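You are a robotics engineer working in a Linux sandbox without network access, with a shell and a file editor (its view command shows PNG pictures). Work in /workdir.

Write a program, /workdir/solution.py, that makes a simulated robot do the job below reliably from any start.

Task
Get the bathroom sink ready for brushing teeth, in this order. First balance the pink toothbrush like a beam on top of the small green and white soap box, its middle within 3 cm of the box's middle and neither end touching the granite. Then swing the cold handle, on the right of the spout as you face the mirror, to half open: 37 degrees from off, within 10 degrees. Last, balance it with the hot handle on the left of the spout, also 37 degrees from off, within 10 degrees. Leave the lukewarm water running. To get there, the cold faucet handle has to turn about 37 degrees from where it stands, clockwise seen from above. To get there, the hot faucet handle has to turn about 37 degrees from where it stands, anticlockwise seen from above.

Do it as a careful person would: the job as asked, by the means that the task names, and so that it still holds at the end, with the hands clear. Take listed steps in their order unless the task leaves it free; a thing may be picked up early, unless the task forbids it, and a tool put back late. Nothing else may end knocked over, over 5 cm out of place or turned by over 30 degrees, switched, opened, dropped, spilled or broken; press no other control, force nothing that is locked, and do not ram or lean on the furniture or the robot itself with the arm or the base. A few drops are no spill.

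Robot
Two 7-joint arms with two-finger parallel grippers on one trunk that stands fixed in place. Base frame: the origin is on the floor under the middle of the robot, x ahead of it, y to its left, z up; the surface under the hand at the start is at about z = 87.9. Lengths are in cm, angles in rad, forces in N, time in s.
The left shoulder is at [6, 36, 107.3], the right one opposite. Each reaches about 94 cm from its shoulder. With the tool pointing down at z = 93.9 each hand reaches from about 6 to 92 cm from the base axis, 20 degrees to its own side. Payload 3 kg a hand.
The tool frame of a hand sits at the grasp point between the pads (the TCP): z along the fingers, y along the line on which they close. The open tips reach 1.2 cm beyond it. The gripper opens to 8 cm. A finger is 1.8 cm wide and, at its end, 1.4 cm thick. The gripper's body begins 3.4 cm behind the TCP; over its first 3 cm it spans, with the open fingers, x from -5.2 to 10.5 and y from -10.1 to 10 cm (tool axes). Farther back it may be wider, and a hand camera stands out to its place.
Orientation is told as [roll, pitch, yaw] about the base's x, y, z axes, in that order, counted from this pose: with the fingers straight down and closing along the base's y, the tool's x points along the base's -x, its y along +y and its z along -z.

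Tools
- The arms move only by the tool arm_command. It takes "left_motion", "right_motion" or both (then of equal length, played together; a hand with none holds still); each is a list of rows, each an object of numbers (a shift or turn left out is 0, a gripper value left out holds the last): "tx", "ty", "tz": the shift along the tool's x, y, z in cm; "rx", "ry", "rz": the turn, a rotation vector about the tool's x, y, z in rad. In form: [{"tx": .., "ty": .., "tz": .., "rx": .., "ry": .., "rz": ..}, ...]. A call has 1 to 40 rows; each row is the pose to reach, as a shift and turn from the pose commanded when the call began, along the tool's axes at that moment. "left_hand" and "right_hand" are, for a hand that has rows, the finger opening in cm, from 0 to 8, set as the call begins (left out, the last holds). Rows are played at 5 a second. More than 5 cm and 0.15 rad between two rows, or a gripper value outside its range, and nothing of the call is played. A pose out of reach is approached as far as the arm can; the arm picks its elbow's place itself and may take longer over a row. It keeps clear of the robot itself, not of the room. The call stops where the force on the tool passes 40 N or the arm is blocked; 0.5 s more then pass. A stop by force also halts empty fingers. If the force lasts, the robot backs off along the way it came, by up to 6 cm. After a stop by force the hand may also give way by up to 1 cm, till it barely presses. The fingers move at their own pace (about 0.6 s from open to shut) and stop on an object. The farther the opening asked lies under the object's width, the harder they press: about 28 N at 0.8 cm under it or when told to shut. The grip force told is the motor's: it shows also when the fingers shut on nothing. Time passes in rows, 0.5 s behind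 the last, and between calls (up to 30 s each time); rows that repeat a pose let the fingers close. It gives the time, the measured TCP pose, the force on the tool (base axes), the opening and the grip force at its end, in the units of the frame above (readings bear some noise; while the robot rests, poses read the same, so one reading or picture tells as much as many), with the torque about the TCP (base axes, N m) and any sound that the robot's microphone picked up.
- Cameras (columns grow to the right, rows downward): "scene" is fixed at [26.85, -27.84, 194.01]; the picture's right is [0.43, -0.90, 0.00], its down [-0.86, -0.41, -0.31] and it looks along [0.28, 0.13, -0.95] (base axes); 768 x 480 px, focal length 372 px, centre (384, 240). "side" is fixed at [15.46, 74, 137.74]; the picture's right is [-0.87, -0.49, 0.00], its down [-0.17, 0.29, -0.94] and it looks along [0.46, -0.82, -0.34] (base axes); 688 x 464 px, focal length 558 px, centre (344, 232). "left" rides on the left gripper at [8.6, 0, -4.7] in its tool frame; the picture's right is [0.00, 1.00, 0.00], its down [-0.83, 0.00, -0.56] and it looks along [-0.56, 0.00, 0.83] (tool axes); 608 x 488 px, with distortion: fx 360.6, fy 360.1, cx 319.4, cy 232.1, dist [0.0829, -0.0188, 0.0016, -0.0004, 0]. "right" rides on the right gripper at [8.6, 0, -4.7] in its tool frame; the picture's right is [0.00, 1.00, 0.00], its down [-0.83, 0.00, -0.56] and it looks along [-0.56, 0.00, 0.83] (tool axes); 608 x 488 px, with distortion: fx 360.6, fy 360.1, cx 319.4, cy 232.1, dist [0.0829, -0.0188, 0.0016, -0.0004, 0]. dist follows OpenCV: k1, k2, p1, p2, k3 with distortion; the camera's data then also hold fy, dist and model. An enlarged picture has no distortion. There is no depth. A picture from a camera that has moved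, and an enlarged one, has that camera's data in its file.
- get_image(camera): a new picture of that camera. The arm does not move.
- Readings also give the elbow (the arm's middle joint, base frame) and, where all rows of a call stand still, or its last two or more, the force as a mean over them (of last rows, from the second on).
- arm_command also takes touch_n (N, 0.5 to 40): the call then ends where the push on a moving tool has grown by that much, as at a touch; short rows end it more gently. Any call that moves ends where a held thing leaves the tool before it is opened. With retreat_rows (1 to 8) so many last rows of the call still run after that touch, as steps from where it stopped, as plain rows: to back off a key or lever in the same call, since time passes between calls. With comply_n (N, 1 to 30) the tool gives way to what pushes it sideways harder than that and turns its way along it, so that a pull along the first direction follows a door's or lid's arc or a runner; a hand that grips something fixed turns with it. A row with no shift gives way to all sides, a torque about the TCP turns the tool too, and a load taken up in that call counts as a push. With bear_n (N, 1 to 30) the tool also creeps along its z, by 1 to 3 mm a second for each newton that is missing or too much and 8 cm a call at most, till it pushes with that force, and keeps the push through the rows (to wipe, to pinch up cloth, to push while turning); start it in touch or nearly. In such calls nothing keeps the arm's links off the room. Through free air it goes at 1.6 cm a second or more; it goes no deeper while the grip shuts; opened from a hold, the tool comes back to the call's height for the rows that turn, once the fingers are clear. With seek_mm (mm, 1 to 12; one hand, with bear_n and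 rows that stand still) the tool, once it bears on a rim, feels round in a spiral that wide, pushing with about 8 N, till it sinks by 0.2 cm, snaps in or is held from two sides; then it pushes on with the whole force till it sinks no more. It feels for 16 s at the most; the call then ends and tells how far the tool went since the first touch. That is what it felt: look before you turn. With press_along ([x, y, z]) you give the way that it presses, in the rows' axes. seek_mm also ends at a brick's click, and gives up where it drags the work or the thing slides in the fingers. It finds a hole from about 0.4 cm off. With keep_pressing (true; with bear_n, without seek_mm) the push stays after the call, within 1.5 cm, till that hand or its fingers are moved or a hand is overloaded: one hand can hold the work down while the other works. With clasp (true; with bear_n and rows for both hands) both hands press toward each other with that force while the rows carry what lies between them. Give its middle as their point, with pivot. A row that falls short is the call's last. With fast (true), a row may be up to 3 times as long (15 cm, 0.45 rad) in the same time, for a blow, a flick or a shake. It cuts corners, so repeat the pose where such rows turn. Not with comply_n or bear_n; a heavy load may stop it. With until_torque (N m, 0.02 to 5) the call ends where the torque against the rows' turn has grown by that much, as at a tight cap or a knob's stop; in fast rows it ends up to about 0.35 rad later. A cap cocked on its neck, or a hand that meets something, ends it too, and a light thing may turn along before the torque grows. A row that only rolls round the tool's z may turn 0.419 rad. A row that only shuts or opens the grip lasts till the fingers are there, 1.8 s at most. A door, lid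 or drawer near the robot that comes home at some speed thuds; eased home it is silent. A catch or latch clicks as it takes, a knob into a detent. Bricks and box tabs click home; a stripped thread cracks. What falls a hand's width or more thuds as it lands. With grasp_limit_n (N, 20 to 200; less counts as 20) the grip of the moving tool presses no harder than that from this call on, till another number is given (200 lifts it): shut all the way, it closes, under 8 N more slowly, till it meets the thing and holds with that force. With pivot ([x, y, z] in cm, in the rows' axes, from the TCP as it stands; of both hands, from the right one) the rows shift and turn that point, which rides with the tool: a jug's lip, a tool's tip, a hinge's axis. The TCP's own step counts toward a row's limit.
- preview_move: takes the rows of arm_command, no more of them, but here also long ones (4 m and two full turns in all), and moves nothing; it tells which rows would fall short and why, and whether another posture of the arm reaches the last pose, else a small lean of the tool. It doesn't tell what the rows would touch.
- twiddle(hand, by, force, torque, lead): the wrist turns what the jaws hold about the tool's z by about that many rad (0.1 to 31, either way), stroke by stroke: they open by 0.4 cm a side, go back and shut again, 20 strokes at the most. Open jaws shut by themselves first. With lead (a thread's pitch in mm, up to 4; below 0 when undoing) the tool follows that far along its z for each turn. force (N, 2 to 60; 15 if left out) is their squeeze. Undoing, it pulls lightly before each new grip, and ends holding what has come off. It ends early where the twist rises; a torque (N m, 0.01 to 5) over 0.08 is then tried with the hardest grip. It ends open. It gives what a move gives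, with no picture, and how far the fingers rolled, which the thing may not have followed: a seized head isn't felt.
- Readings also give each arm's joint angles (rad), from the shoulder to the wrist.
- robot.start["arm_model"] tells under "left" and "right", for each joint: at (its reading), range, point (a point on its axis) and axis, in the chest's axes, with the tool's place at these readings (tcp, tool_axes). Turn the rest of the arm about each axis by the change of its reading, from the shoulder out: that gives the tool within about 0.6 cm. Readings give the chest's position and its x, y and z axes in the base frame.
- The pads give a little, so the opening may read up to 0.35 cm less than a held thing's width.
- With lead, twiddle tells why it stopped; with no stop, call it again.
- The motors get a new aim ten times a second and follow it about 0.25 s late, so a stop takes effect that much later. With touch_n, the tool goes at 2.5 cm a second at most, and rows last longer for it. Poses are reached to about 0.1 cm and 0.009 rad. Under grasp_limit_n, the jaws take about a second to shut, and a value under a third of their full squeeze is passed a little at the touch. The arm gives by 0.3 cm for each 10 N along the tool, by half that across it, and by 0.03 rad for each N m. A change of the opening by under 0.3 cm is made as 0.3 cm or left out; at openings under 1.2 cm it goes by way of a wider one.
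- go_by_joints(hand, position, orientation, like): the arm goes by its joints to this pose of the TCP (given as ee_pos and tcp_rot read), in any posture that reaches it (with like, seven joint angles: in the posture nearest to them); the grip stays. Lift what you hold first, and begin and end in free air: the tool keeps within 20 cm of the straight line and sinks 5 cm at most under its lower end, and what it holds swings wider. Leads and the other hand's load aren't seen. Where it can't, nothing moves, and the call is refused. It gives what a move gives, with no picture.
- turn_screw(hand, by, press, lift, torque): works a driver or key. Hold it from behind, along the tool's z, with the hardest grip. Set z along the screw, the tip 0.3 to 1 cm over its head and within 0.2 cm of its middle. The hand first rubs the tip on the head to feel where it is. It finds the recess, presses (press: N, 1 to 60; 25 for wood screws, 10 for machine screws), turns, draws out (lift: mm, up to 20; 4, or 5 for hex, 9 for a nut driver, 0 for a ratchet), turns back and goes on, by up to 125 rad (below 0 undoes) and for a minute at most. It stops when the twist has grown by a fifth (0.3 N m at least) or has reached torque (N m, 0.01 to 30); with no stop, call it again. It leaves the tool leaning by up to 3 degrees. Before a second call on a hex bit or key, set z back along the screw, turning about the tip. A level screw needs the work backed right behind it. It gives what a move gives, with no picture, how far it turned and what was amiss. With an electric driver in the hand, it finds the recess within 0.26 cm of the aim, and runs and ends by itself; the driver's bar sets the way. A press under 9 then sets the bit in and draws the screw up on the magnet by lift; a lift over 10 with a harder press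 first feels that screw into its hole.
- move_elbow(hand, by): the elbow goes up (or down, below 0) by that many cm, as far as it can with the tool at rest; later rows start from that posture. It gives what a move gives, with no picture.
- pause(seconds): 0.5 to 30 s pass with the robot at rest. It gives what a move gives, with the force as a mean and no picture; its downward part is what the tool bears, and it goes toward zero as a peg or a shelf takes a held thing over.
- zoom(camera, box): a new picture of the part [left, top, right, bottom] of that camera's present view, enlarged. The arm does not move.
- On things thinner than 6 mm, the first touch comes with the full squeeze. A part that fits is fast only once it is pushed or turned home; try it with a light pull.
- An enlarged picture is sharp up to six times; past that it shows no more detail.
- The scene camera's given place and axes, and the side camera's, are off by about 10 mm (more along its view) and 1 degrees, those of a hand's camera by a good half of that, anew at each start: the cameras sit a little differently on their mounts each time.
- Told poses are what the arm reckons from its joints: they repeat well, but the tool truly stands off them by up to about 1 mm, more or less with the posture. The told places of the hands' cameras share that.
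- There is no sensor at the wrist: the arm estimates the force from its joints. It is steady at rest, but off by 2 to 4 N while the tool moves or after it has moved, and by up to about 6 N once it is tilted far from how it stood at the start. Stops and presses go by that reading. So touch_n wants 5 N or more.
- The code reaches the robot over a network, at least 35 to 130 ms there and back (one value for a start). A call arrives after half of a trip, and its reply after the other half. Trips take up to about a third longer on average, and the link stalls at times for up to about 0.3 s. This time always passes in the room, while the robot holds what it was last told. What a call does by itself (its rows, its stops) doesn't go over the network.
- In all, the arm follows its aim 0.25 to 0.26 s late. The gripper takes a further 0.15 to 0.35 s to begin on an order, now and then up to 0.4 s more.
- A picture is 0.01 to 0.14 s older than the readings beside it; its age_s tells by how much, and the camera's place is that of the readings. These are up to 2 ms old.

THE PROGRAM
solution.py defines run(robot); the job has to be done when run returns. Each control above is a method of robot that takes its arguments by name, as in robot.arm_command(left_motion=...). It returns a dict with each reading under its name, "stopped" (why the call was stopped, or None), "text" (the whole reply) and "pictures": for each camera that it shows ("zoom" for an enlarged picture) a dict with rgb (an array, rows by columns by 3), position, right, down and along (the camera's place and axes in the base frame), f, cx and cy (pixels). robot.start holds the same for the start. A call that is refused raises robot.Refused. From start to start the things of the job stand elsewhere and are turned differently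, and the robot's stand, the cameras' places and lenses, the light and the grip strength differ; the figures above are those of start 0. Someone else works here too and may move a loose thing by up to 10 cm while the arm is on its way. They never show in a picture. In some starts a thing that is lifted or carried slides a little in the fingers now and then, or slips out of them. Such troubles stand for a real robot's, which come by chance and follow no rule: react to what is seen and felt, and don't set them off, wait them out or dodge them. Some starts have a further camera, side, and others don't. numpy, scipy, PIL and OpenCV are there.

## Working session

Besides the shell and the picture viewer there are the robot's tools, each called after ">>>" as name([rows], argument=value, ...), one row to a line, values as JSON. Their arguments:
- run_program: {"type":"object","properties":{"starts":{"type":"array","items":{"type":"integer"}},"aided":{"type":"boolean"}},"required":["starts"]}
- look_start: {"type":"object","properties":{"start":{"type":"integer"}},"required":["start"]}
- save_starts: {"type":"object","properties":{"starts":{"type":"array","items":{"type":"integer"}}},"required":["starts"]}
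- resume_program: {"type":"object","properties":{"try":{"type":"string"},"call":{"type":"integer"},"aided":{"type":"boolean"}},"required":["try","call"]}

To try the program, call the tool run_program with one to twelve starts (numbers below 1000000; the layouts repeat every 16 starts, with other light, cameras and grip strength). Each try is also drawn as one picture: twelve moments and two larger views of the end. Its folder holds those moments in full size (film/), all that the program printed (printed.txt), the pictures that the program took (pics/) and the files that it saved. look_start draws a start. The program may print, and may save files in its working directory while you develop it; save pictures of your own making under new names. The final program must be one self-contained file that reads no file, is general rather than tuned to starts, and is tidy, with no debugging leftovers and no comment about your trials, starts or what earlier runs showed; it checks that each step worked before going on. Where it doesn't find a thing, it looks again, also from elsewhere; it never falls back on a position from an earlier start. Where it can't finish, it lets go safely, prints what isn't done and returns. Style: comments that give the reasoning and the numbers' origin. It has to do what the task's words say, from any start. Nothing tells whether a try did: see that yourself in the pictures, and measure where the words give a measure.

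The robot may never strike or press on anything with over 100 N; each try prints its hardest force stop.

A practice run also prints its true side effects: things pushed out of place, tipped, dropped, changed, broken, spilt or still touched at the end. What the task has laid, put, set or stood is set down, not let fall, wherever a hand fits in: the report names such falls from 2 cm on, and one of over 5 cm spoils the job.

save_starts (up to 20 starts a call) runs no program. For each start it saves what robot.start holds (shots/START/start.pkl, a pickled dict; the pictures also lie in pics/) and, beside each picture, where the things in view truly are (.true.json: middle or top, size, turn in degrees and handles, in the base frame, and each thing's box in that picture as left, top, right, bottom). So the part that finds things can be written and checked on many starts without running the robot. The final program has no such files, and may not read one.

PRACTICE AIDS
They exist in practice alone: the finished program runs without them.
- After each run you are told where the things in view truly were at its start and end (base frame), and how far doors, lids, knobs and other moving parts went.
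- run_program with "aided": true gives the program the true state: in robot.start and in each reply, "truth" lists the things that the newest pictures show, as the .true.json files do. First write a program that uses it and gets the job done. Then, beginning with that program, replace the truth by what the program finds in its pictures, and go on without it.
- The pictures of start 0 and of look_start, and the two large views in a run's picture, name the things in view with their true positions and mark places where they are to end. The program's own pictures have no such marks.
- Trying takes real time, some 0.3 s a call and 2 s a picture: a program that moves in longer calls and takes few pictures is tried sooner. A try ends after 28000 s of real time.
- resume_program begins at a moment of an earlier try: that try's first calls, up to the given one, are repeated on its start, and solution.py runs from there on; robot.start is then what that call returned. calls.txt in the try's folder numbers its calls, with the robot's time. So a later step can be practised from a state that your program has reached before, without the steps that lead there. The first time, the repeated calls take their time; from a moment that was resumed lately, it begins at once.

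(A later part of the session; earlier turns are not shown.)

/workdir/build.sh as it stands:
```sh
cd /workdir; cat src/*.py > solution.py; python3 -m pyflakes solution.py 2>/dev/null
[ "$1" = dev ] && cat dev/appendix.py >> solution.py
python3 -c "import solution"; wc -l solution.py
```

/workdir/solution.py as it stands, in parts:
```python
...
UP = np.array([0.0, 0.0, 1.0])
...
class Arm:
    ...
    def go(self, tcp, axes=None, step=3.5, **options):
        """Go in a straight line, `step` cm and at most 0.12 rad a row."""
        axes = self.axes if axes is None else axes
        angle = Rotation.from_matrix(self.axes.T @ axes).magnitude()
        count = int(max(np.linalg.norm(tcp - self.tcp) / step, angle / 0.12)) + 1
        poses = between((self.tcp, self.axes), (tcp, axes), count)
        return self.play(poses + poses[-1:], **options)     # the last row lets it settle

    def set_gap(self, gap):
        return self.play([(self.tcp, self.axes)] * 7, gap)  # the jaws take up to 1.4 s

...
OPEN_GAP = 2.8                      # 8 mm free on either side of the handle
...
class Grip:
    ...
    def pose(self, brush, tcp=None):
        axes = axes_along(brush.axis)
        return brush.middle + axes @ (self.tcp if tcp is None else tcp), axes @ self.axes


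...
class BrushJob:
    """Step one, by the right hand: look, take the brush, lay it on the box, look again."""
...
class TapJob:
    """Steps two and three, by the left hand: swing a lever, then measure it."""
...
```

>>> run_program(starts=[1,4,9,5,13,14])

```text
start 1: the program ran to its end; ended at 203 s after 131 calls; force stops 0; side effects: none; picture: runs/017_start1/film.png
truly, at the start (base frame, cm): pink toothbrush middle [44.5, -35.9, 88.6], turned 180.0 degrees; bar soap box middle [58.9, -34.6, 89.5], turned 98.0 degrees; cold faucet handle middle [72.7, 21.2, 94.4], turned to 0.0 degrees (shut 0.0, open 75.0); hot faucet handle middle [72.7, 34.0, 94.4], turned to 0.0 degrees (shut 0.0, open 75.0); bathroom spray trigger middle [59.4, 56.7, 108.7], turned to -0.0 degrees (shut 0.0, open 22.0); lilac soap pump middle [73.4, 2.9, 104.4], slid to -0.0 (shut 0.0, open 1.3); tall plastic cup middle [66.5, -7.6, 96.3], turned -125.0 degrees; blue soap pump middle [69.8, 12.1, 107.2], slid to -0.0 (shut 0.0, open 1.3); glass spray trigger middle [71.2, 61.4, 111.5], turned to -0.0 degrees (shut 0.0, open 22.0); lilac soap bottle middle [74.0, 2.4, 94.7], turned -130.0 degrees; bathroom spray middle [61.3, 60.0, 100.9], turned -30.0 degrees; sink drain lift rod middle [75.9, 27.6, 95.1], slid to -0.0 (shut 0.0, open 2.4); blue soap bottle middle [70.2, 11.5, 96.1], turned -145.0 degrees; wipes tub middle [50.8, 67.7, 98.4], turned -80.0 degrees; glass spray middle [72.4, 65.0, 102.3], turned -20.0 degrees; orange washcloth middle [38.5, -12.3, 89.0], its own corners [[47.5, -2.1, 88.2], [45.9, -1.8, 88.7], [45.9, -1.5, 89.3], [47.6, -3.7, 89.7]], 27% lying open
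truly, at the end (base frame, cm): pink toothbrush middle [57.6, -34.8, 91.8], turned 175.0 degrees; bar soap box middle [58.9, -34.6, 89.5], turned 98.0 degrees; cold faucet handle middle [72.7, 21.2, 94.4], turned to 0.0 degrees (shut 0.0, open 75.0); hot faucet handle middle [72.7, 34.0, 94.4], turned to 0.0 degrees (shut 0.0, open 75.0); bathroom spray trigger middle [59.4, 56.7, 108.7], turned to -0.0 degrees (shut 0.0, open 22.0); orange washcloth middle [38.5, -12.3, 89.0], its own corners [[47.5, -2.1, 88.2], [45.9, -1.8, 88.7], [45.9, -1.5, 89.3], [47.6, -3.7, 89.7]], 27% lying open; wipes tub middle [50.8, 67.7, 98.4], turned -80.0 degrees; mini hair clip middle [55.0, -9.4, 88.4], turned -170.0 degrees; mini hair clip jaw middle [55.0, -9.0, 88.4], turned to -0.0 degrees (shut 0.0, open 55.0); bathroom spray middle [61.3, 60.0, 100.9], turned -30.0 degrees; mini hair clip jaw middle [51.5, -4.2, 88.4], turned to -0.0 degrees (shut 0.0, open 55.0); mini hair clip middle [51.9, -4.4, 88.4], turned -110.0 degrees; glass spray trigger middle [71.2, 61.4, 111.5], turned to -0.0 degrees (shut 0.0, open 22.0)
truly, parts that move: cold faucet handle turns from 0 (shut) to 75 (open) degrees: 0 at the start, 0 to 0 on the way, 0 at the end; hot faucet handle turns from 0 (shut) to 75 (open) degrees: 0 at the start, 0 to 0 on the way, 0 at the end; bathroom spray trigger turns from 0 (shut) to 22 (open) degrees: -0 at the start, -0 to -0 on the way, -0 at the end; lilac soap pump slides from 0 (shut) to 13 (open) mm: -0 at the start, -0 to -0 on the way, -0 at the end; blue soap pump slides from 0 (shut) to 13 (open) mm: -0 at the start, -0 to -0 on the way, -0 at the end; glass spray trigger turns from 0 (shut) to 22 (open) degrees: -0 at the start, -0 to -0 on the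 way, -0 at the end; sink drain lift rod slides from 0 (shut) to 24 (open) mm: -0 at the start, -0 to -0 on the way, -0 at the end; mini hair clip jaw turns from 0 (shut) to 55 (open) degrees: -0 at the start, -0 to -0 on the way, -0 at the end
drop short by 6 (63.5, -9)
[10] find_brush Brush[ 44.42 -35.99  88.39] h-0.1 p0.0
[10] find_box Box[ 58.85 -34.57  91.14] 96
[12] plan 0.13 Grip2.0 z[ 0.  0. -1.] cam-1 Brush[ 57.71 -34.57  91.59] h-0.1 p-0.0 True
[13] pick None
[23] find_brush Brush[ 41.69 -28.22  88.39] h0.6 p-0.0
[23] find_box Box[ 58.85 -34.77  91.14] 96
[25] plan 0.15 Grip2.0 z[ 0.  0. -1.] cam-1 Brush[ 57.71 -34.77  91.59] h0.6 p0.0 True
[27] pick Brush[ 41.69 -28.21  88.39] h0.6 p-0.0
dropped at [ 54.28 -32.55  93.86]
[37] find_brush Brush[ 52.43 -32.59  90.68] h-4.8 p15.1
[37] find_box Box[ 58.85 -34.77  91.14] 96
[39] plan 0.17 Grip-0.8 z[ 0.  0. -1.] cam-1 Brush[ 57.71 -34.77  91.59] h-4.8 p-0.0 True
[41] pick Brush[ 52.66 -32.55  90.68] h-4.9 p15.1
[42] box_match 0.98
[52] find_brush Brush[ 57.46 -34.82  91.59] h-5.0 p0.0
[52] find_box Box[ 58.85 -34.77  91.14] 96
elbow out [np.float64(47.39), np.float64(36.11)]

start 4: the program ran to its end; ended at 168 s after 103 calls; force stops 0; side effects: none; picture: runs/017_start4/film.png
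truly, at the start (base frame, cm): pink toothbrush middle [42.8, -34.6, 88.6], turned 180.0 degrees; bar soap box middle [62.4, -35.5, 89.5], turned -172.0 degrees; cold faucet handle middle [77.7, 16.2, 94.4], turned to 0.0 degrees (shut 0.0, open 75.0); hot faucet handle middle [77.7, 28.9, 94.4], turned to 0.0 degrees (shut 0.0, open 75.0); bathroom spray trigger middle [64.4, 51.7, 108.7], turned to -0.0 degrees (shut 0.0, open 22.0); mini hair clip jaw middle [56.5, -9.3, 88.4], turned to -0.0 degrees (shut 0.0, open 55.0); orange washcloth middle [43.5, -17.3, 89.0], its own corners [[52.5, -7.1, 88.2], [50.9, -6.8, 88.7], [50.9, -6.5, 89.3], [52.6, -8.7, 89.7]], 27% lying open; mini hair clip middle [56.9, -9.4, 88.4], turned -110.0 degrees; mini hair clip jaw middle [60.0, -14.0, 88.4], turned to -0.0 degrees (shut 0.0, open 55.0); mini hair clip middle [60.0, -14.4, 88.4], turned -170.0 degrees; tall plastic cup middle [71.5, -12.6, 96.3], turned -125.0 degrees; lilac soap pump middle [78.4, -2.1, 104.4], slid to -0.0 (shut 0.0, open 1.3); blue soap pump middle [74.7, 7.1, 107.2], slid to -0.0 (shut 0.0, open 1.3); bathroom spray middle [66.3, 55.0, 100.9], turned -30.0 degrees; wipes tub middle [55.8, 62.7, 98.4], turned -80.0 degrees; lilac soap bottle middle [79.0, -2.6, 94.7], turned -130.0 degrees
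truly, at the end (base frame, cm): pink toothbrush middle [61.4, -35.6, 91.8], turned 176.0 degrees; bar soap box middle [62.4, -35.5, 89.5], turned -172.0 degrees; cold faucet handle middle [77.7, 16.2, 94.4], turned to 0.0 degrees (shut 0.0, open 75.0); hot faucet handle middle [77.7, 28.9, 94.4], turned to 0.0 degrees (shut 0.0, open 75.0); bathroom spray trigger middle [64.4, 51.7, 108.7], turned to -0.0 degrees (shut 0.0, open 22.0); orange washcloth middle [43.5, -17.3, 89.0], its own corners [[52.5, -7.1, 88.2], [50.9, -6.8, 88.7], [50.9, -6.5, 89.3], [52.6, -8.7, 89.7]], 27% lying open; wipes tub lid middle [55.7, 62.7, 109.4], turned to -0.0 degrees (shut 0.0, open 120.0); wipes tub middle [55.8, 62.7, 98.4], turned -80.0 degrees
truly, parts that move: cold faucet handle turns from 0 (shut) to 75 (open) degrees: 0 at the start, 0 to 0 on the way, 0 at the end; hot faucet handle turns from 0 (shut) to 75 (open) degrees: 0 at the start, 0 to 0 on the way, 0 at the end; bathroom spray trigger turns from 0 (shut) to 22 (open) degrees: -0 at the start, -0 to -0 on the way, -0 at the end; mini hair clip jaw turns from 0 (shut) to 55 (open) degrees: -0 at the start, -0 to -0 on the way, -0 at the end; mini hair clip jaw turns from 0 (shut) to 55 (open) degrees: -0 at the start, -0 to -0 on the way, -0 at the end; lilac soap pump slides from 0 (shut) to 13 (open) mm: -0 at the start, -0 to -0 on the way, -0 at the end; blue soap pump slides from 0 (shut) to 13 (open) mm: -0 at the start, -0 to -0 on the way, -0 at the end; glass spray trigger turns from 0 (shut) to 22 (open) degrees: -0 at the start, -0 to -0 on the way, -0 at the end
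drop short by 9 (50.8, -13)
[10] find_brush Brush[ 42.76 -34.79  88.37] h-0.2 p-0.0
[10] find_box Box[ 62.29 -35.66  91.12] 186
[12] plan 0.10 Grip2.0 z[ 0.  0. -1.] cam-1 Brush[ 61.53 -35.66  91.57] h-0.2 p-0.0 True
[14] pick Brush[ 42.72 -34.69  88.37] h-0.2 p-0.0
dropped at [ 54.74 -35.22  93.81]
[24] find_brush Brush[ 52.83 -35.08  90.27] h-4.4 p13.6
[24] find_box Box[ 62.29 -35.66  91.12] 186
[26] plan 0.10 Grip0.6 z[ 0.  0. -1.] cam-1 Brush[ 61.53 -35.66  91.57] h-4.4 p-0.0 True
[28] pick Brush[ 53.03 -34.97  90.27] h-4.6 p13.6
[29] box_match 0.85
[39] find_brush Brush[ 61.46 -35.74  91.57] h-4.5 p0.0
[39] find_box Box[ 62.29 -35.66  91.12] 186
elbow out [np.float64(48.41), np.float64(36.4)]

start 9: the program ran to its end; ended at 165 s after 103 calls; force stops 0; side effects: none; picture: runs/017_start9/film.png
truly, at the start (base frame, cm): pink toothbrush middle [43.3, -31.2, 88.6], turned 180.0 degrees; bar soap box middle [67.0, -37.6, 89.5], turned 113.0 degrees; cold faucet handle middle [77.7, 16.2, 94.4], turned to 0.0 degrees (shut 0.0, open 75.0); hot faucet handle middle [77.7, 28.9, 94.4], turned to 0.0 degrees (shut 0.0, open 75.0); tall plastic cup middle [71.5, -12.6, 96.3], turned -125.0 degrees; mini hair clip middle [60.0, -14.4, 88.4], turned -170.0 degrees; mini hair clip jaw middle [60.0, -14.0, 88.4], turned to -0.0 degrees (shut 0.0, open 55.0); lilac soap pump middle [78.4, -2.1, 104.4], slid to -0.0 (shut 0.0, open 1.3); bathroom spray trigger middle [64.4, 51.7, 108.7], turned to -0.0 degrees (shut 0.0, open 22.0); mini hair clip middle [56.9, -9.4, 88.4], turned -110.0 degrees; mini hair clip jaw middle [56.5, -9.3, 88.4], turned to -0.0 degrees (shut 0.0, open 55.0); orange washcloth middle [43.5, -17.3, 89.0], its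 own corners [[52.5, -7.1, 88.2], [50.9, -6.8, 88.7], [50.9, -6.5, 89.3], [52.6, -8.7, 89.7]], 27% lying open; blue soap pump middle [74.7, 7.1, 107.2], slid to -0.0 (shut 0.0, open 1.3); lilac soap bottle middle [79.0, -2.6, 94.7], turned -130.0 degrees; bathroom spray middle [66.3, 55.0, 100.9], turned -30.0 degrees; blue soap bottle middle [75.2, 6.5, 96.1], turned -145.0 degrees
truly, at the end (base frame, cm): pink toothbrush middle [65.9, -37.7, 91.8], turned 173.0 degrees; bar soap box middle [67.0, -37.6, 89.5], turned 113.0 degrees; cold faucet handle middle [77.7, 16.2, 94.4], turned to 0.0 degrees (shut 0.0, open 75.0); hot faucet handle middle [77.7, 28.9, 94.4], turned to 0.0 degrees (shut 0.0, open 75.0); bathroom spray trigger middle [64.4, 51.7, 108.7], turned to -0.0 degrees (shut 0.0, open 22.0); orange washcloth middle [43.5, -17.3, 89.0], its own corners [[52.5, -7.1, 88.2], [50.9, -6.8, 88.7], [50.9, -6.5, 89.3], [52.6, -8.7, 89.7]], 27% lying open; wipes tub middle [55.8, 62.7, 98.4], turned -80.0 degrees
truly, parts that move: cold faucet handle turns from 0 (shut) to 75 (open) degrees: 0 at the start, 0 to 0 on the way, 0 at the end; hot faucet handle turns from 0 (shut) to 75 (open) degrees: 0 at the start, 0 to 0 on the way, 0 at the end; mini hair clip jaw turns from 0 (shut) to 55 (open) degrees: -0 at the start, -0 to -0 on the way, -0 at the end; lilac soap pump slides from 0 (shut) to 13 (open) mm: -0 at the start, -0 to -0 on the way, -0 at the end; bathroom spray trigger turns from 0 (shut) to 22 (open) degrees: -0 at the start, -0 to -0 on the way, -0 at the end; mini hair clip jaw turns from 0 (shut) to 55 (open) degrees: -0 at the start, -0 to -0 on the way, -0 at the end; blue soap pump slides from 0 (shut) to 13 (open) mm: -0 at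 the start, -0 to -0 on the way, -0 at the end; sink drain lift rod slides from 0 (shut) to 24 (open) mm: -0 at the start, -0 to -0 on the way, -0 at the end
drop short by 5 (61.4, -18)
[10] find_brush Brush[ 43.26 -31.28  88.31] h0.0 p-0.0
[10] find_box Box[ 66.95 -37.71  91.06] 114
[12] plan 0.21 Grip0.6 z[ 0.  0. -1.] cam-1 Brush[ 65.81 -37.71  91.51] h0.0 p0.0 True
[14] pick Brush[ 43.31 -31.23  88.31] h0.2 p-0.0
dropped at [ 61.77 -36.31  93.64]
[24] find_brush Brush[ 61.06 -36.58  90.79] h-7.5 p16.3
[24] find_box Box[ 66.95 -37.71  91.06] 114
[26] plan 0.24 Grip-0.8 z[-0.37  0.   -0.93] cam-1 Brush[ 65.81 -37.71  91.51] h-7.5 p-0.0 True
[28] pick Brush[ 61.09 -36.52  90.79] h-7.6 p16.3
[29] box_match 0.98
[39] find_brush Brush[ 65.94 -37.77  91.51] h-7.4 p-0.0
[39] find_box Box[ 66.95 -37.71  91.06] 114
elbow out [np.float64(46.89), np.float64(35.41)]

start 5: the program ran to its end; ended at 158 s after 101 calls; force stops 0; side effects: none; picture: runs/017_start5/film.png
truly, at the start (base frame, cm): pink toothbrush middle [40.4, -43.3, 88.6], turned 180.0 degrees; bar soap box middle [65.6, -51.2, 89.5], turned 171.0 degrees; cold faucet handle middle [67.7, 6.2, 94.4], turned to 0.0 degrees (shut 0.0, open 75.0); hot faucet handle middle [67.7, 19.0, 94.4], turned to 0.0 degrees (shut 0.0, open 75.0); lilac soap pump middle [68.4, -12.1, 104.4], slid to -0.0 (shut 0.0, open 1.3); tall plastic cup middle [61.5, -22.6, 96.3], turned -125.0 degrees; blue soap pump middle [64.7, -2.9, 107.2], slid to -0.0 (shut 0.0, open 1.3); sink drain lift rod middle [70.9, 12.6, 95.1], slid to -0.0 (shut 0.0, open 2.4); lilac soap bottle middle [69.0, -12.6, 94.7], turned -130.0 degrees; bathroom spray trigger middle [54.4, 41.8, 108.7], turned to -0.0 degrees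 (shut 0.0, open 22.0); blue soap bottle middle [65.2, -3.5, 96.1], turned -145.0 degrees; bathroom spray middle [56.3, 45.0, 100.9], turned -30.0 degrees; glass spray middle [67.4, 50.0, 102.3], turned -20.0 degrees; orange washcloth middle [33.5, -27.3, 89.0], its own corners [[42.5, -17.1, 88.2], [40.9, -16.8, 88.7], [40.9, -16.5, 89.3], [42.6, -18.7, 89.7]], 27% lying open; wipes tub middle [45.8, 52.7, 98.4], turned -80.0 degrees
truly, at the end (base frame, cm): pink toothbrush middle [64.3, -51.5, 91.8], turned -137.0 degrees; bar soap box middle [65.6, -51.2, 89.5], turned 171.0 degrees; cold faucet handle middle [67.7, 6.2, 94.4], turned to 0.0 degrees (shut 0.0, open 75.0); hot faucet handle middle [67.7, 19.0, 94.4], turned to 0.0 degrees (shut 0.0, open 75.0); bathroom spray trigger middle [54.4, 41.8, 108.7], turned to -0.0 degrees (shut 0.0, open 22.0); orange washcloth middle [33.5, -27.3, 89.0], its own corners [[42.5, -17.1, 88.2], [40.9, -16.8, 88.7], [40.9, -16.5, 89.3], [42.6, -18.7, 89.7]], 27% lying open; blue soap pump middle [64.7, -2.9, 107.2], slid to -0.0 (shut 0.0, open 1.3); tall plastic cup middle [61.5, -22.6, 96.3], turned -125.0 degrees; mini hair clip middle [50.0, -24.4, 88.4], turned -170.0 degrees; mini hair clip jaw middle [50.0, -24.0, 88.4], turned to -0.0 degrees (shut 0.0, open 55.0); mini hair clip jaw middle [46.5, -19.2, 88.4], turned to -0.0 degrees (shut 0.0, open 55.0); mini hair clip middle [46.8, -19.4, 88.4], turned -110.0 degrees; bathroom spray middle [56.3, 45.0, 100.9], turned -30.0 degrees; wipes tub middle [45.8, 52.7, 98.4], turned -80.0 degrees
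truly, parts that move: cold faucet handle turns from 0 (shut) to 75 (open) degrees: 0 at the start, 0 to 0 on the way, 0 at the end; hot faucet handle turns from 0 (shut) to 75 (open) degrees: 0 at the start, 0 to 0 on the way, 0 at the end; lilac soap pump slides from 0 (shut) to 13 (open) mm: -0 at the start, -0 to -0 on the way, -0 at the end; blue soap pump slides from 0 (shut) to 13 (open) mm: -0 at the start, -0 to -0 on the way, -0 at the end; sink drain lift rod slides from 0 (shut) to 24 (open) mm: -0 at the start, -0 to -0 on the way, -0 at the end; bathroom spray trigger turns from 0 (shut) to 22 (open) degrees: -0 at the start, -0 to -0 on the way, -0 at the end; mini hair clip jaw turns from 0 (shut) to 55 (open) degrees: -0 at the start, -0 to -0 on the way, -0 at the end; mini hair clip jaw turns from 0 (shut) to 55 (open) degrees: -0 at the start, -0 to -0 on the way, -0 at the end
drop short by 7 (59.3, -21)
[10] find_brush Brush[ 40.34 -43.32  88.39] h-0.0 p-0.0
[10] find_box Box[ 65.58 -51.23  91.14] 174
[12] plan 0.47 Grip-0.8 z[ 0.  0. -1.] cam-1 Brush[ 64.06 -51.61  91.59] h36.0 p0.0 True
[14] pick Brush[ 40.27 -43.31  88.39] h-0.1 p-0.0
dropped at [ 56.98 -49.68  93.8 ]
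[24] find_brush Brush[ 57.82 -48.9   88.39] h30.6 p0.0
[24] find_box Box[ 65.58 -51.23  91.14] 174
[26] plan 0.51 Grip-0.8 z[ 0.21  0.   -0.98] cam-1 Brush[ 64.06 -51.61  91.59] h42.6 p0.0 True
[28] pick Brush[ 57.64 -49.01  88.39] h30.7 p0.0
[29] box_match 0.91
[39] find_brush Brush[ 64.31 -51.38  91.59] h42.5 p-0.0
[39] find_box Box[ 65.58 -51.23  91.14] 174
elbow out [np.float64(43.49), np.float64(38.51)]

start 13: the program ran to its end; ended at 160 s after 103 calls; force stops 0; side effects: none; picture: runs/017_start13/film.png
truly, at the start (base frame, cm): pink toothbrush middle [48.0, -35.9, 88.6], turned -180.0 degrees; bar soap box middle [62.5, -19.5, 89.5], turned -77.0 degrees; cold faucet handle middle [67.7, 26.2, 94.4], turned to 0.0 degrees (shut 0.0, open 75.0); hot faucet handle middle [67.7, 39.0, 94.4], turned to 0.0 degrees (shut 0.0, open 75.0); tall plastic cup middle [61.5, -2.6, 96.3], turned -125.0 degrees; lilac soap pump middle [68.4, 7.9, 104.4], slid to -0.0 (shut 0.0, open 1.3); mini hair clip jaw middle [50.0, -4.0, 88.4], turned to -0.0 degrees (shut 0.0, open 55.0); mini hair clip middle [50.0, -4.4, 88.4], turned -170.0 degrees; mini hair clip middle [46.9, 0.6, 88.4], turned -110.0 degrees; mini hair clip jaw middle [46.5, 0.8, 88.4], turned to -0.0 degrees (shut 0.0, open 55.0); blue soap pump middle [64.7, 17.1, 107.2], slid to -0.0 (shut 0.0, open 1.3); orange washcloth middle [33.5, -7.2, 89.0], its own corners [[42.5, 2.9, 88.2], [40.9, 3.2, 88.7], [40.9, 3.5, 89.3], [42.6, 1.3, 89.7]], 27% lying open; lilac soap bottle middle [69.0, 7.4, 94.7], turned -130.0 degrees; blue soap bottle middle [65.2, 16.5, 96.1], turned -145.0 degrees; sink drain lift rod middle [70.9, 32.6, 95.1], slid to -0.0 (shut 0.0, open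 2.4); bathroom spray middle [56.2, 65.0, 100.9], turned -30.0 degrees
truly, at the end (base frame, cm): pink toothbrush middle [61.6, -20.1, 91.8], turned -136.0 degrees; bar soap box middle [62.5, -19.5, 89.5], turned -77.0 degrees; cold faucet handle middle [67.7, 26.2, 94.4], turned to 0.0 degrees (shut 0.0, open 75.0); hot faucet handle middle [67.7, 39.0, 94.4], turned to 0.0 degrees (shut 0.0, open 75.0); bathroom spray trigger middle [54.3, 61.8, 108.7], turned to -0.0 degrees (shut 0.0, open 22.0); orange washcloth middle [33.5, -7.2, 89.0], its own corners [[42.5, 2.9, 88.2], [40.9, 3.2, 88.7], [40.9, 3.5, 89.3], [42.6, 1.3, 89.7]], 27% lying open; blue soap pump middle [64.7, 17.1, 107.2], slid to -0.0 (shut 0.0, open 1.3); tall plastic cup middle [61.5, -2.6, 96.3], turned -125.0 degrees; mini hair clip middle [50.0, -4.4, 88.4], turned -170.0 degrees; mini hair clip jaw middle [50.0, -4.0, 88.4], turned to -0.0 degrees (shut 0.0, open 55.0); mini hair clip jaw middle [46.5, 0.8, 88.4], turned to -0.0 degrees (shut 0.0, open 55.0); mini hair clip middle [46.9, 0.6, 88.4], turned -110.0 degrees; bathroom spray middle [56.2, 65.0, 100.9], turned -30.0 degrees; paper towel roll middle [53.4, -51.4, 102.3], turned -180.0 degrees
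truly, parts that move: cold faucet handle turns from 0 (shut) to 75 (open) degrees: 0 at the start, 0 to 0 on the way, 0 at the end; hot faucet handle turns from 0 (shut) to 75 (open) degrees: 0 at the start, 0 to 0 on the way, 0 at the end; lilac soap pump slides from 0 (shut) to 13 (open) mm: -0 at the start, -0 to -0 on the way, -0 at the end; mini hair clip jaw turns from 0 (shut) to 55 (open) degrees: -0 at the start, -0 to -0 on the way, -0 at the end; mini hair clip jaw turns from 0 (shut) to 55 (open) degrees: -0 at the start, -0 to -0 on the way, -0 at the end; blue soap pump slides from 0 (shut) to 13 (open) mm: -0 at the start, -0 to -0 on the way, -0 at the end; sink drain lift rod slides from 0 (shut) to 24 (open) mm: -0 at the start, -0 to -0 on the way, -0 at the end; mini hair clip jaw turns from 0 (shut) to 55 (open) degrees: -0 at the start, -0 to -0 on the way, -0 at the end
drop short by 7 (48.4, -2)
[10] find_brush Brush[ 47.86 -36.05  88.39] h0.1 p-0.0
[10] find_box Box[ 62.23 -19.74  91.14] 282
[12] plan 0.20 Grip0.6 z[ 0.21  0.   -0.98] cam-1 Brush[ 61.47 -20.12  91.59] h42.1 p0.0 True
[14] pick Brush[ 47.78 -35.98  88.39] h0.1 p-0.0
dropped at [ 57.43 -24.95  93.98]
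[24] find_brush Brush[ 57.02 -25.13  90.61] h25.7 p14.7
[24] find_box Box[ 62.23 -19.74  91.14] 282
[26] plan 0.18 Grip-0.8 z[ 0.  0. -1.] cam-1 Brush[ 61.47 -20.12  91.59] h43.7 p0.0 True
[28] pick Brush[ 57.   -25.08  90.61] h25.8 p14.7
[29] box_match 0.94
[39] find_brush Brush[ 61.55 -20.23  91.59] h43.7 p0.0
[39] find_box Box[ 62.23 -19.74  91.14] 282
elbow out [np.float64(50.8), np.float64(36.0)]

start 14: the program ran to its end; ended at 218 s after 133 calls; force stops 0; side effects: none; picture: runs/017_start14/film.png
truly, at the start (base frame, cm): pink toothbrush middle [48.9, -64.3, 88.6], turned 180.0 degrees; bar soap box middle [63.5, -57.5, 89.5], turned 30.0 degrees; cold faucet handle middle [67.7, -3.8, 94.4], turned to 0.0 degrees (shut 0.0, open 75.0); hot faucet handle middle [67.7, 9.0, 94.4], turned to 0.0 degrees (shut 0.0, open 75.0); orange washcloth middle [33.5, -37.3, 89.0], its own corners [[42.5, -27.1, 88.2], [40.9, -26.8, 88.7], [40.9, -26.5, 89.3], [42.6, -28.7, 89.7]], 27% lying open; mini hair clip jaw middle [46.5, -29.2, 88.4], turned to -0.0 degrees (shut 0.0, open 55.0); mini hair clip middle [46.8, -29.4, 88.4], turned -110.0 degrees; mini hair clip jaw middle [49.9, -34.0, 88.4], turned to -0.0 degrees (shut 0.0, open 55.0); mini hair clip middle [50.0, -34.4, 88.4], turned -170.0 degrees; tall plastic cup middle [61.5, -32.6, 96.3], turned -125.0 degrees; lilac soap pump middle [68.4, -22.1, 104.4], slid to -0.0 (shut 0.0, open 1.3); blue soap pump middle [64.7, -12.9, 107.2], slid to -0.0 (shut 0.0, open 1.3); bathroom spray trigger middle [54.4, 31.8, 108.7], turned to -0.0 degrees (shut 0.0, open 22.0); lilac soap bottle middle [69.0, -22.6, 94.7], turned -130.0 degrees; blue soap bottle middle [65.2, -13.5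, 96.1], turned -145.0 degrees; wipes tub lid middle [45.7, 42.7, 109.4], turned to -0.0 degrees (shut 0.0, open 120.0)
truly, at the end (base frame, cm): pink toothbrush middle [62.1, -57.7, 91.8], turned -167.0 degrees; bar soap box middle [63.5, -57.5, 89.5], turned 30.0 degrees; cold faucet handle middle [67.7, -3.8, 94.4], turned to 0.0 degrees (shut 0.0, open 75.0); hot faucet handle middle [67.7, 9.0, 94.4], turned to 0.0 degrees (shut 0.0, open 75.0); orange washcloth middle [33.5, -37.3, 89.0], its own corners [[42.5, -27.1, 88.2], [40.9, -26.8, 88.7], [40.9, -26.5, 89.3], [42.6, -28.7, 89.7]], 27% lying open; bathroom spray trigger middle [54.4, 31.8, 108.7], turned to -0.0 degrees (shut 0.0, open 22.0); blue soap pump middle [64.7, -12.9, 107.2], slid to -0.0 (shut 0.0, open 1.3); tall plastic cup middle [61.5, -32.6, 96.3], turned -125.0 degrees; mini hair clip middle [50.0, -34.4, 88.4], turned -170.0 degrees; mini hair clip jaw middle [49.9, -34.0, 88.4], turned to -0.0 degrees (shut 0.0, open 55.0); mini hair clip jaw middle [46.5, -29.2, 88.4], turned to -0.0 degrees (shut 0.0, open 55.0); mini hair clip middle [46.8, -29.4, 88.4], turned -110.0 degrees; wipes tub lid middle [45.7, 42.7, 109.4], turned to -0.0 degrees (shut 0.0, open 120.0); paper towel roll middle [53.4, -81.4, 102.3], turned 180.0 degrees
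truly, parts that move: cold faucet handle turns from 0 (shut) to 75 (open) degrees: 0 at the start, 0 to 0 on the way, 0 at the end; hot faucet handle turns from 0 (shut) to 75 (open) degrees: 0 at the start, 0 to 0 on the way, 0 at the end; mini hair clip jaw turns from 0 (shut) to 55 (open) degrees: -0 at the start, -0 to -0 on the way, -0 at the end; mini hair clip jaw turns from 0 (shut) to 55 (open) degrees: -0 at the start, -0 to -0 on the way, -0 at the end; lilac soap pump slides from 0 (shut) to 13 (open) mm: -0 at the start, -0 to -0 on the way, -0 at the end; blue soap pump slides from 0 (shut) to 13 (open) mm: -0 at the start, -0 to -0 on the way, -0 at the end; bathroom spray trigger turns from 0 (shut) to 22 (open) degrees: -0 at the start, -0 to -0 on the way, -0 at the end; wipes tub lid turns from 0 (shut) to 120 (open) degrees: -0 at the start, -0 to -0 on the way, -0 at the end
drop short by 5 (40.5, -32)
[10] find_brush Brush[ 48.89 -64.47  88.4 ] h-0.3 p-0.0
[10] find_box Box[ 63.4  -57.74  91.15] 30
[12] plan 0.16 Grip0.6 z[ 0.  0. -1.] cam-1 Brush[ 62.64 -58.12  91.6 ] h29.7 p0.0 True
[13] pick None
[23] find_brush Brush[ 39.12 -65.23  88.4 ] h0.1 p-0.0
[23] find_box Box[ 63.4  -57.74  91.15] 30
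[25] plan 0.15 Grip2.0 z[ 0.  0. -1.] cam-1 Brush[ 62.26 -57.74  91.6 ] h0.1 p0.0 True
[27] pick Brush[ 39.02 -65.22  88.4 ] h0.1 p-0.0
dropped at [ 59.69 -59.24  93.81]
[37] find_brush Brush[ 57.77 -59.85  90.82] h-4.8 p16.8
[37] find_box Box[ 63.4  -57.74  91.15] 30
[39] plan 0.56 Grip4.5 z[ 0.21  0.   -0.98] cam-1 Brush[ 62.26 -57.74  91.6 ] h13.2 p0.0 True
[41] pick Brush[ 57.89 -59.82  90.82] h-4.6 p16.8
[42] box_match 0.97
[52] find_brush Brush[ 62.33 -57.84  91.6 ] h12.5 p0.0
[52] find_box Box[ 63.4  -57.74  91.15] 30
elbow out [np.float64(45.91), np.float64(38.99)]
```

```bash
cd /workdir; cat > dev/force3.py <<'E'


# ---- forced misplacement on the box, development only ----
_run2 = run
def run(robot):
    key = round(robot.start['right_ee_pos'][0], 1), round(robot.start['right_ee_pos'][1])
    off = {(50.0, -21): -2.5, (63.5, -9): 4, (50.8, -13): 4.5, (59.3, -21): -2.5, (63.4, -24): 7, (48.4, -2): -2.2}.get(key, -2.5)
    print('misplace by', off, key)
    carry, n = BrushJob.carry, [0]
    def dropping(self, grip, place, step=2.0):
        if step == 2.0 and n[0] == 0:
            n[0] = 1
            tcp, axes = grip.pose(place)
            self.arm.go(tcp + off * place.axis, axes, step=2)
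            self.arm.go(self.arm.tcp - 1.1 * UP, axes, step=0.5)
            self.arm.set_gap(OPEN_GAP)
            print('dropped at', self.arm.tcp)
            return False
        return carry(self, grip, place, step)
    BrushJob.carry = dropping
    TapJob.locate = lambda *a: None
    TapJob.half_open = lambda *a: None
    _run2(robot)
E
sh build.sh dev; cat dev/force3.py >> solution.py; python3 -c "import solution"
```

```text
1125 solution.py
```

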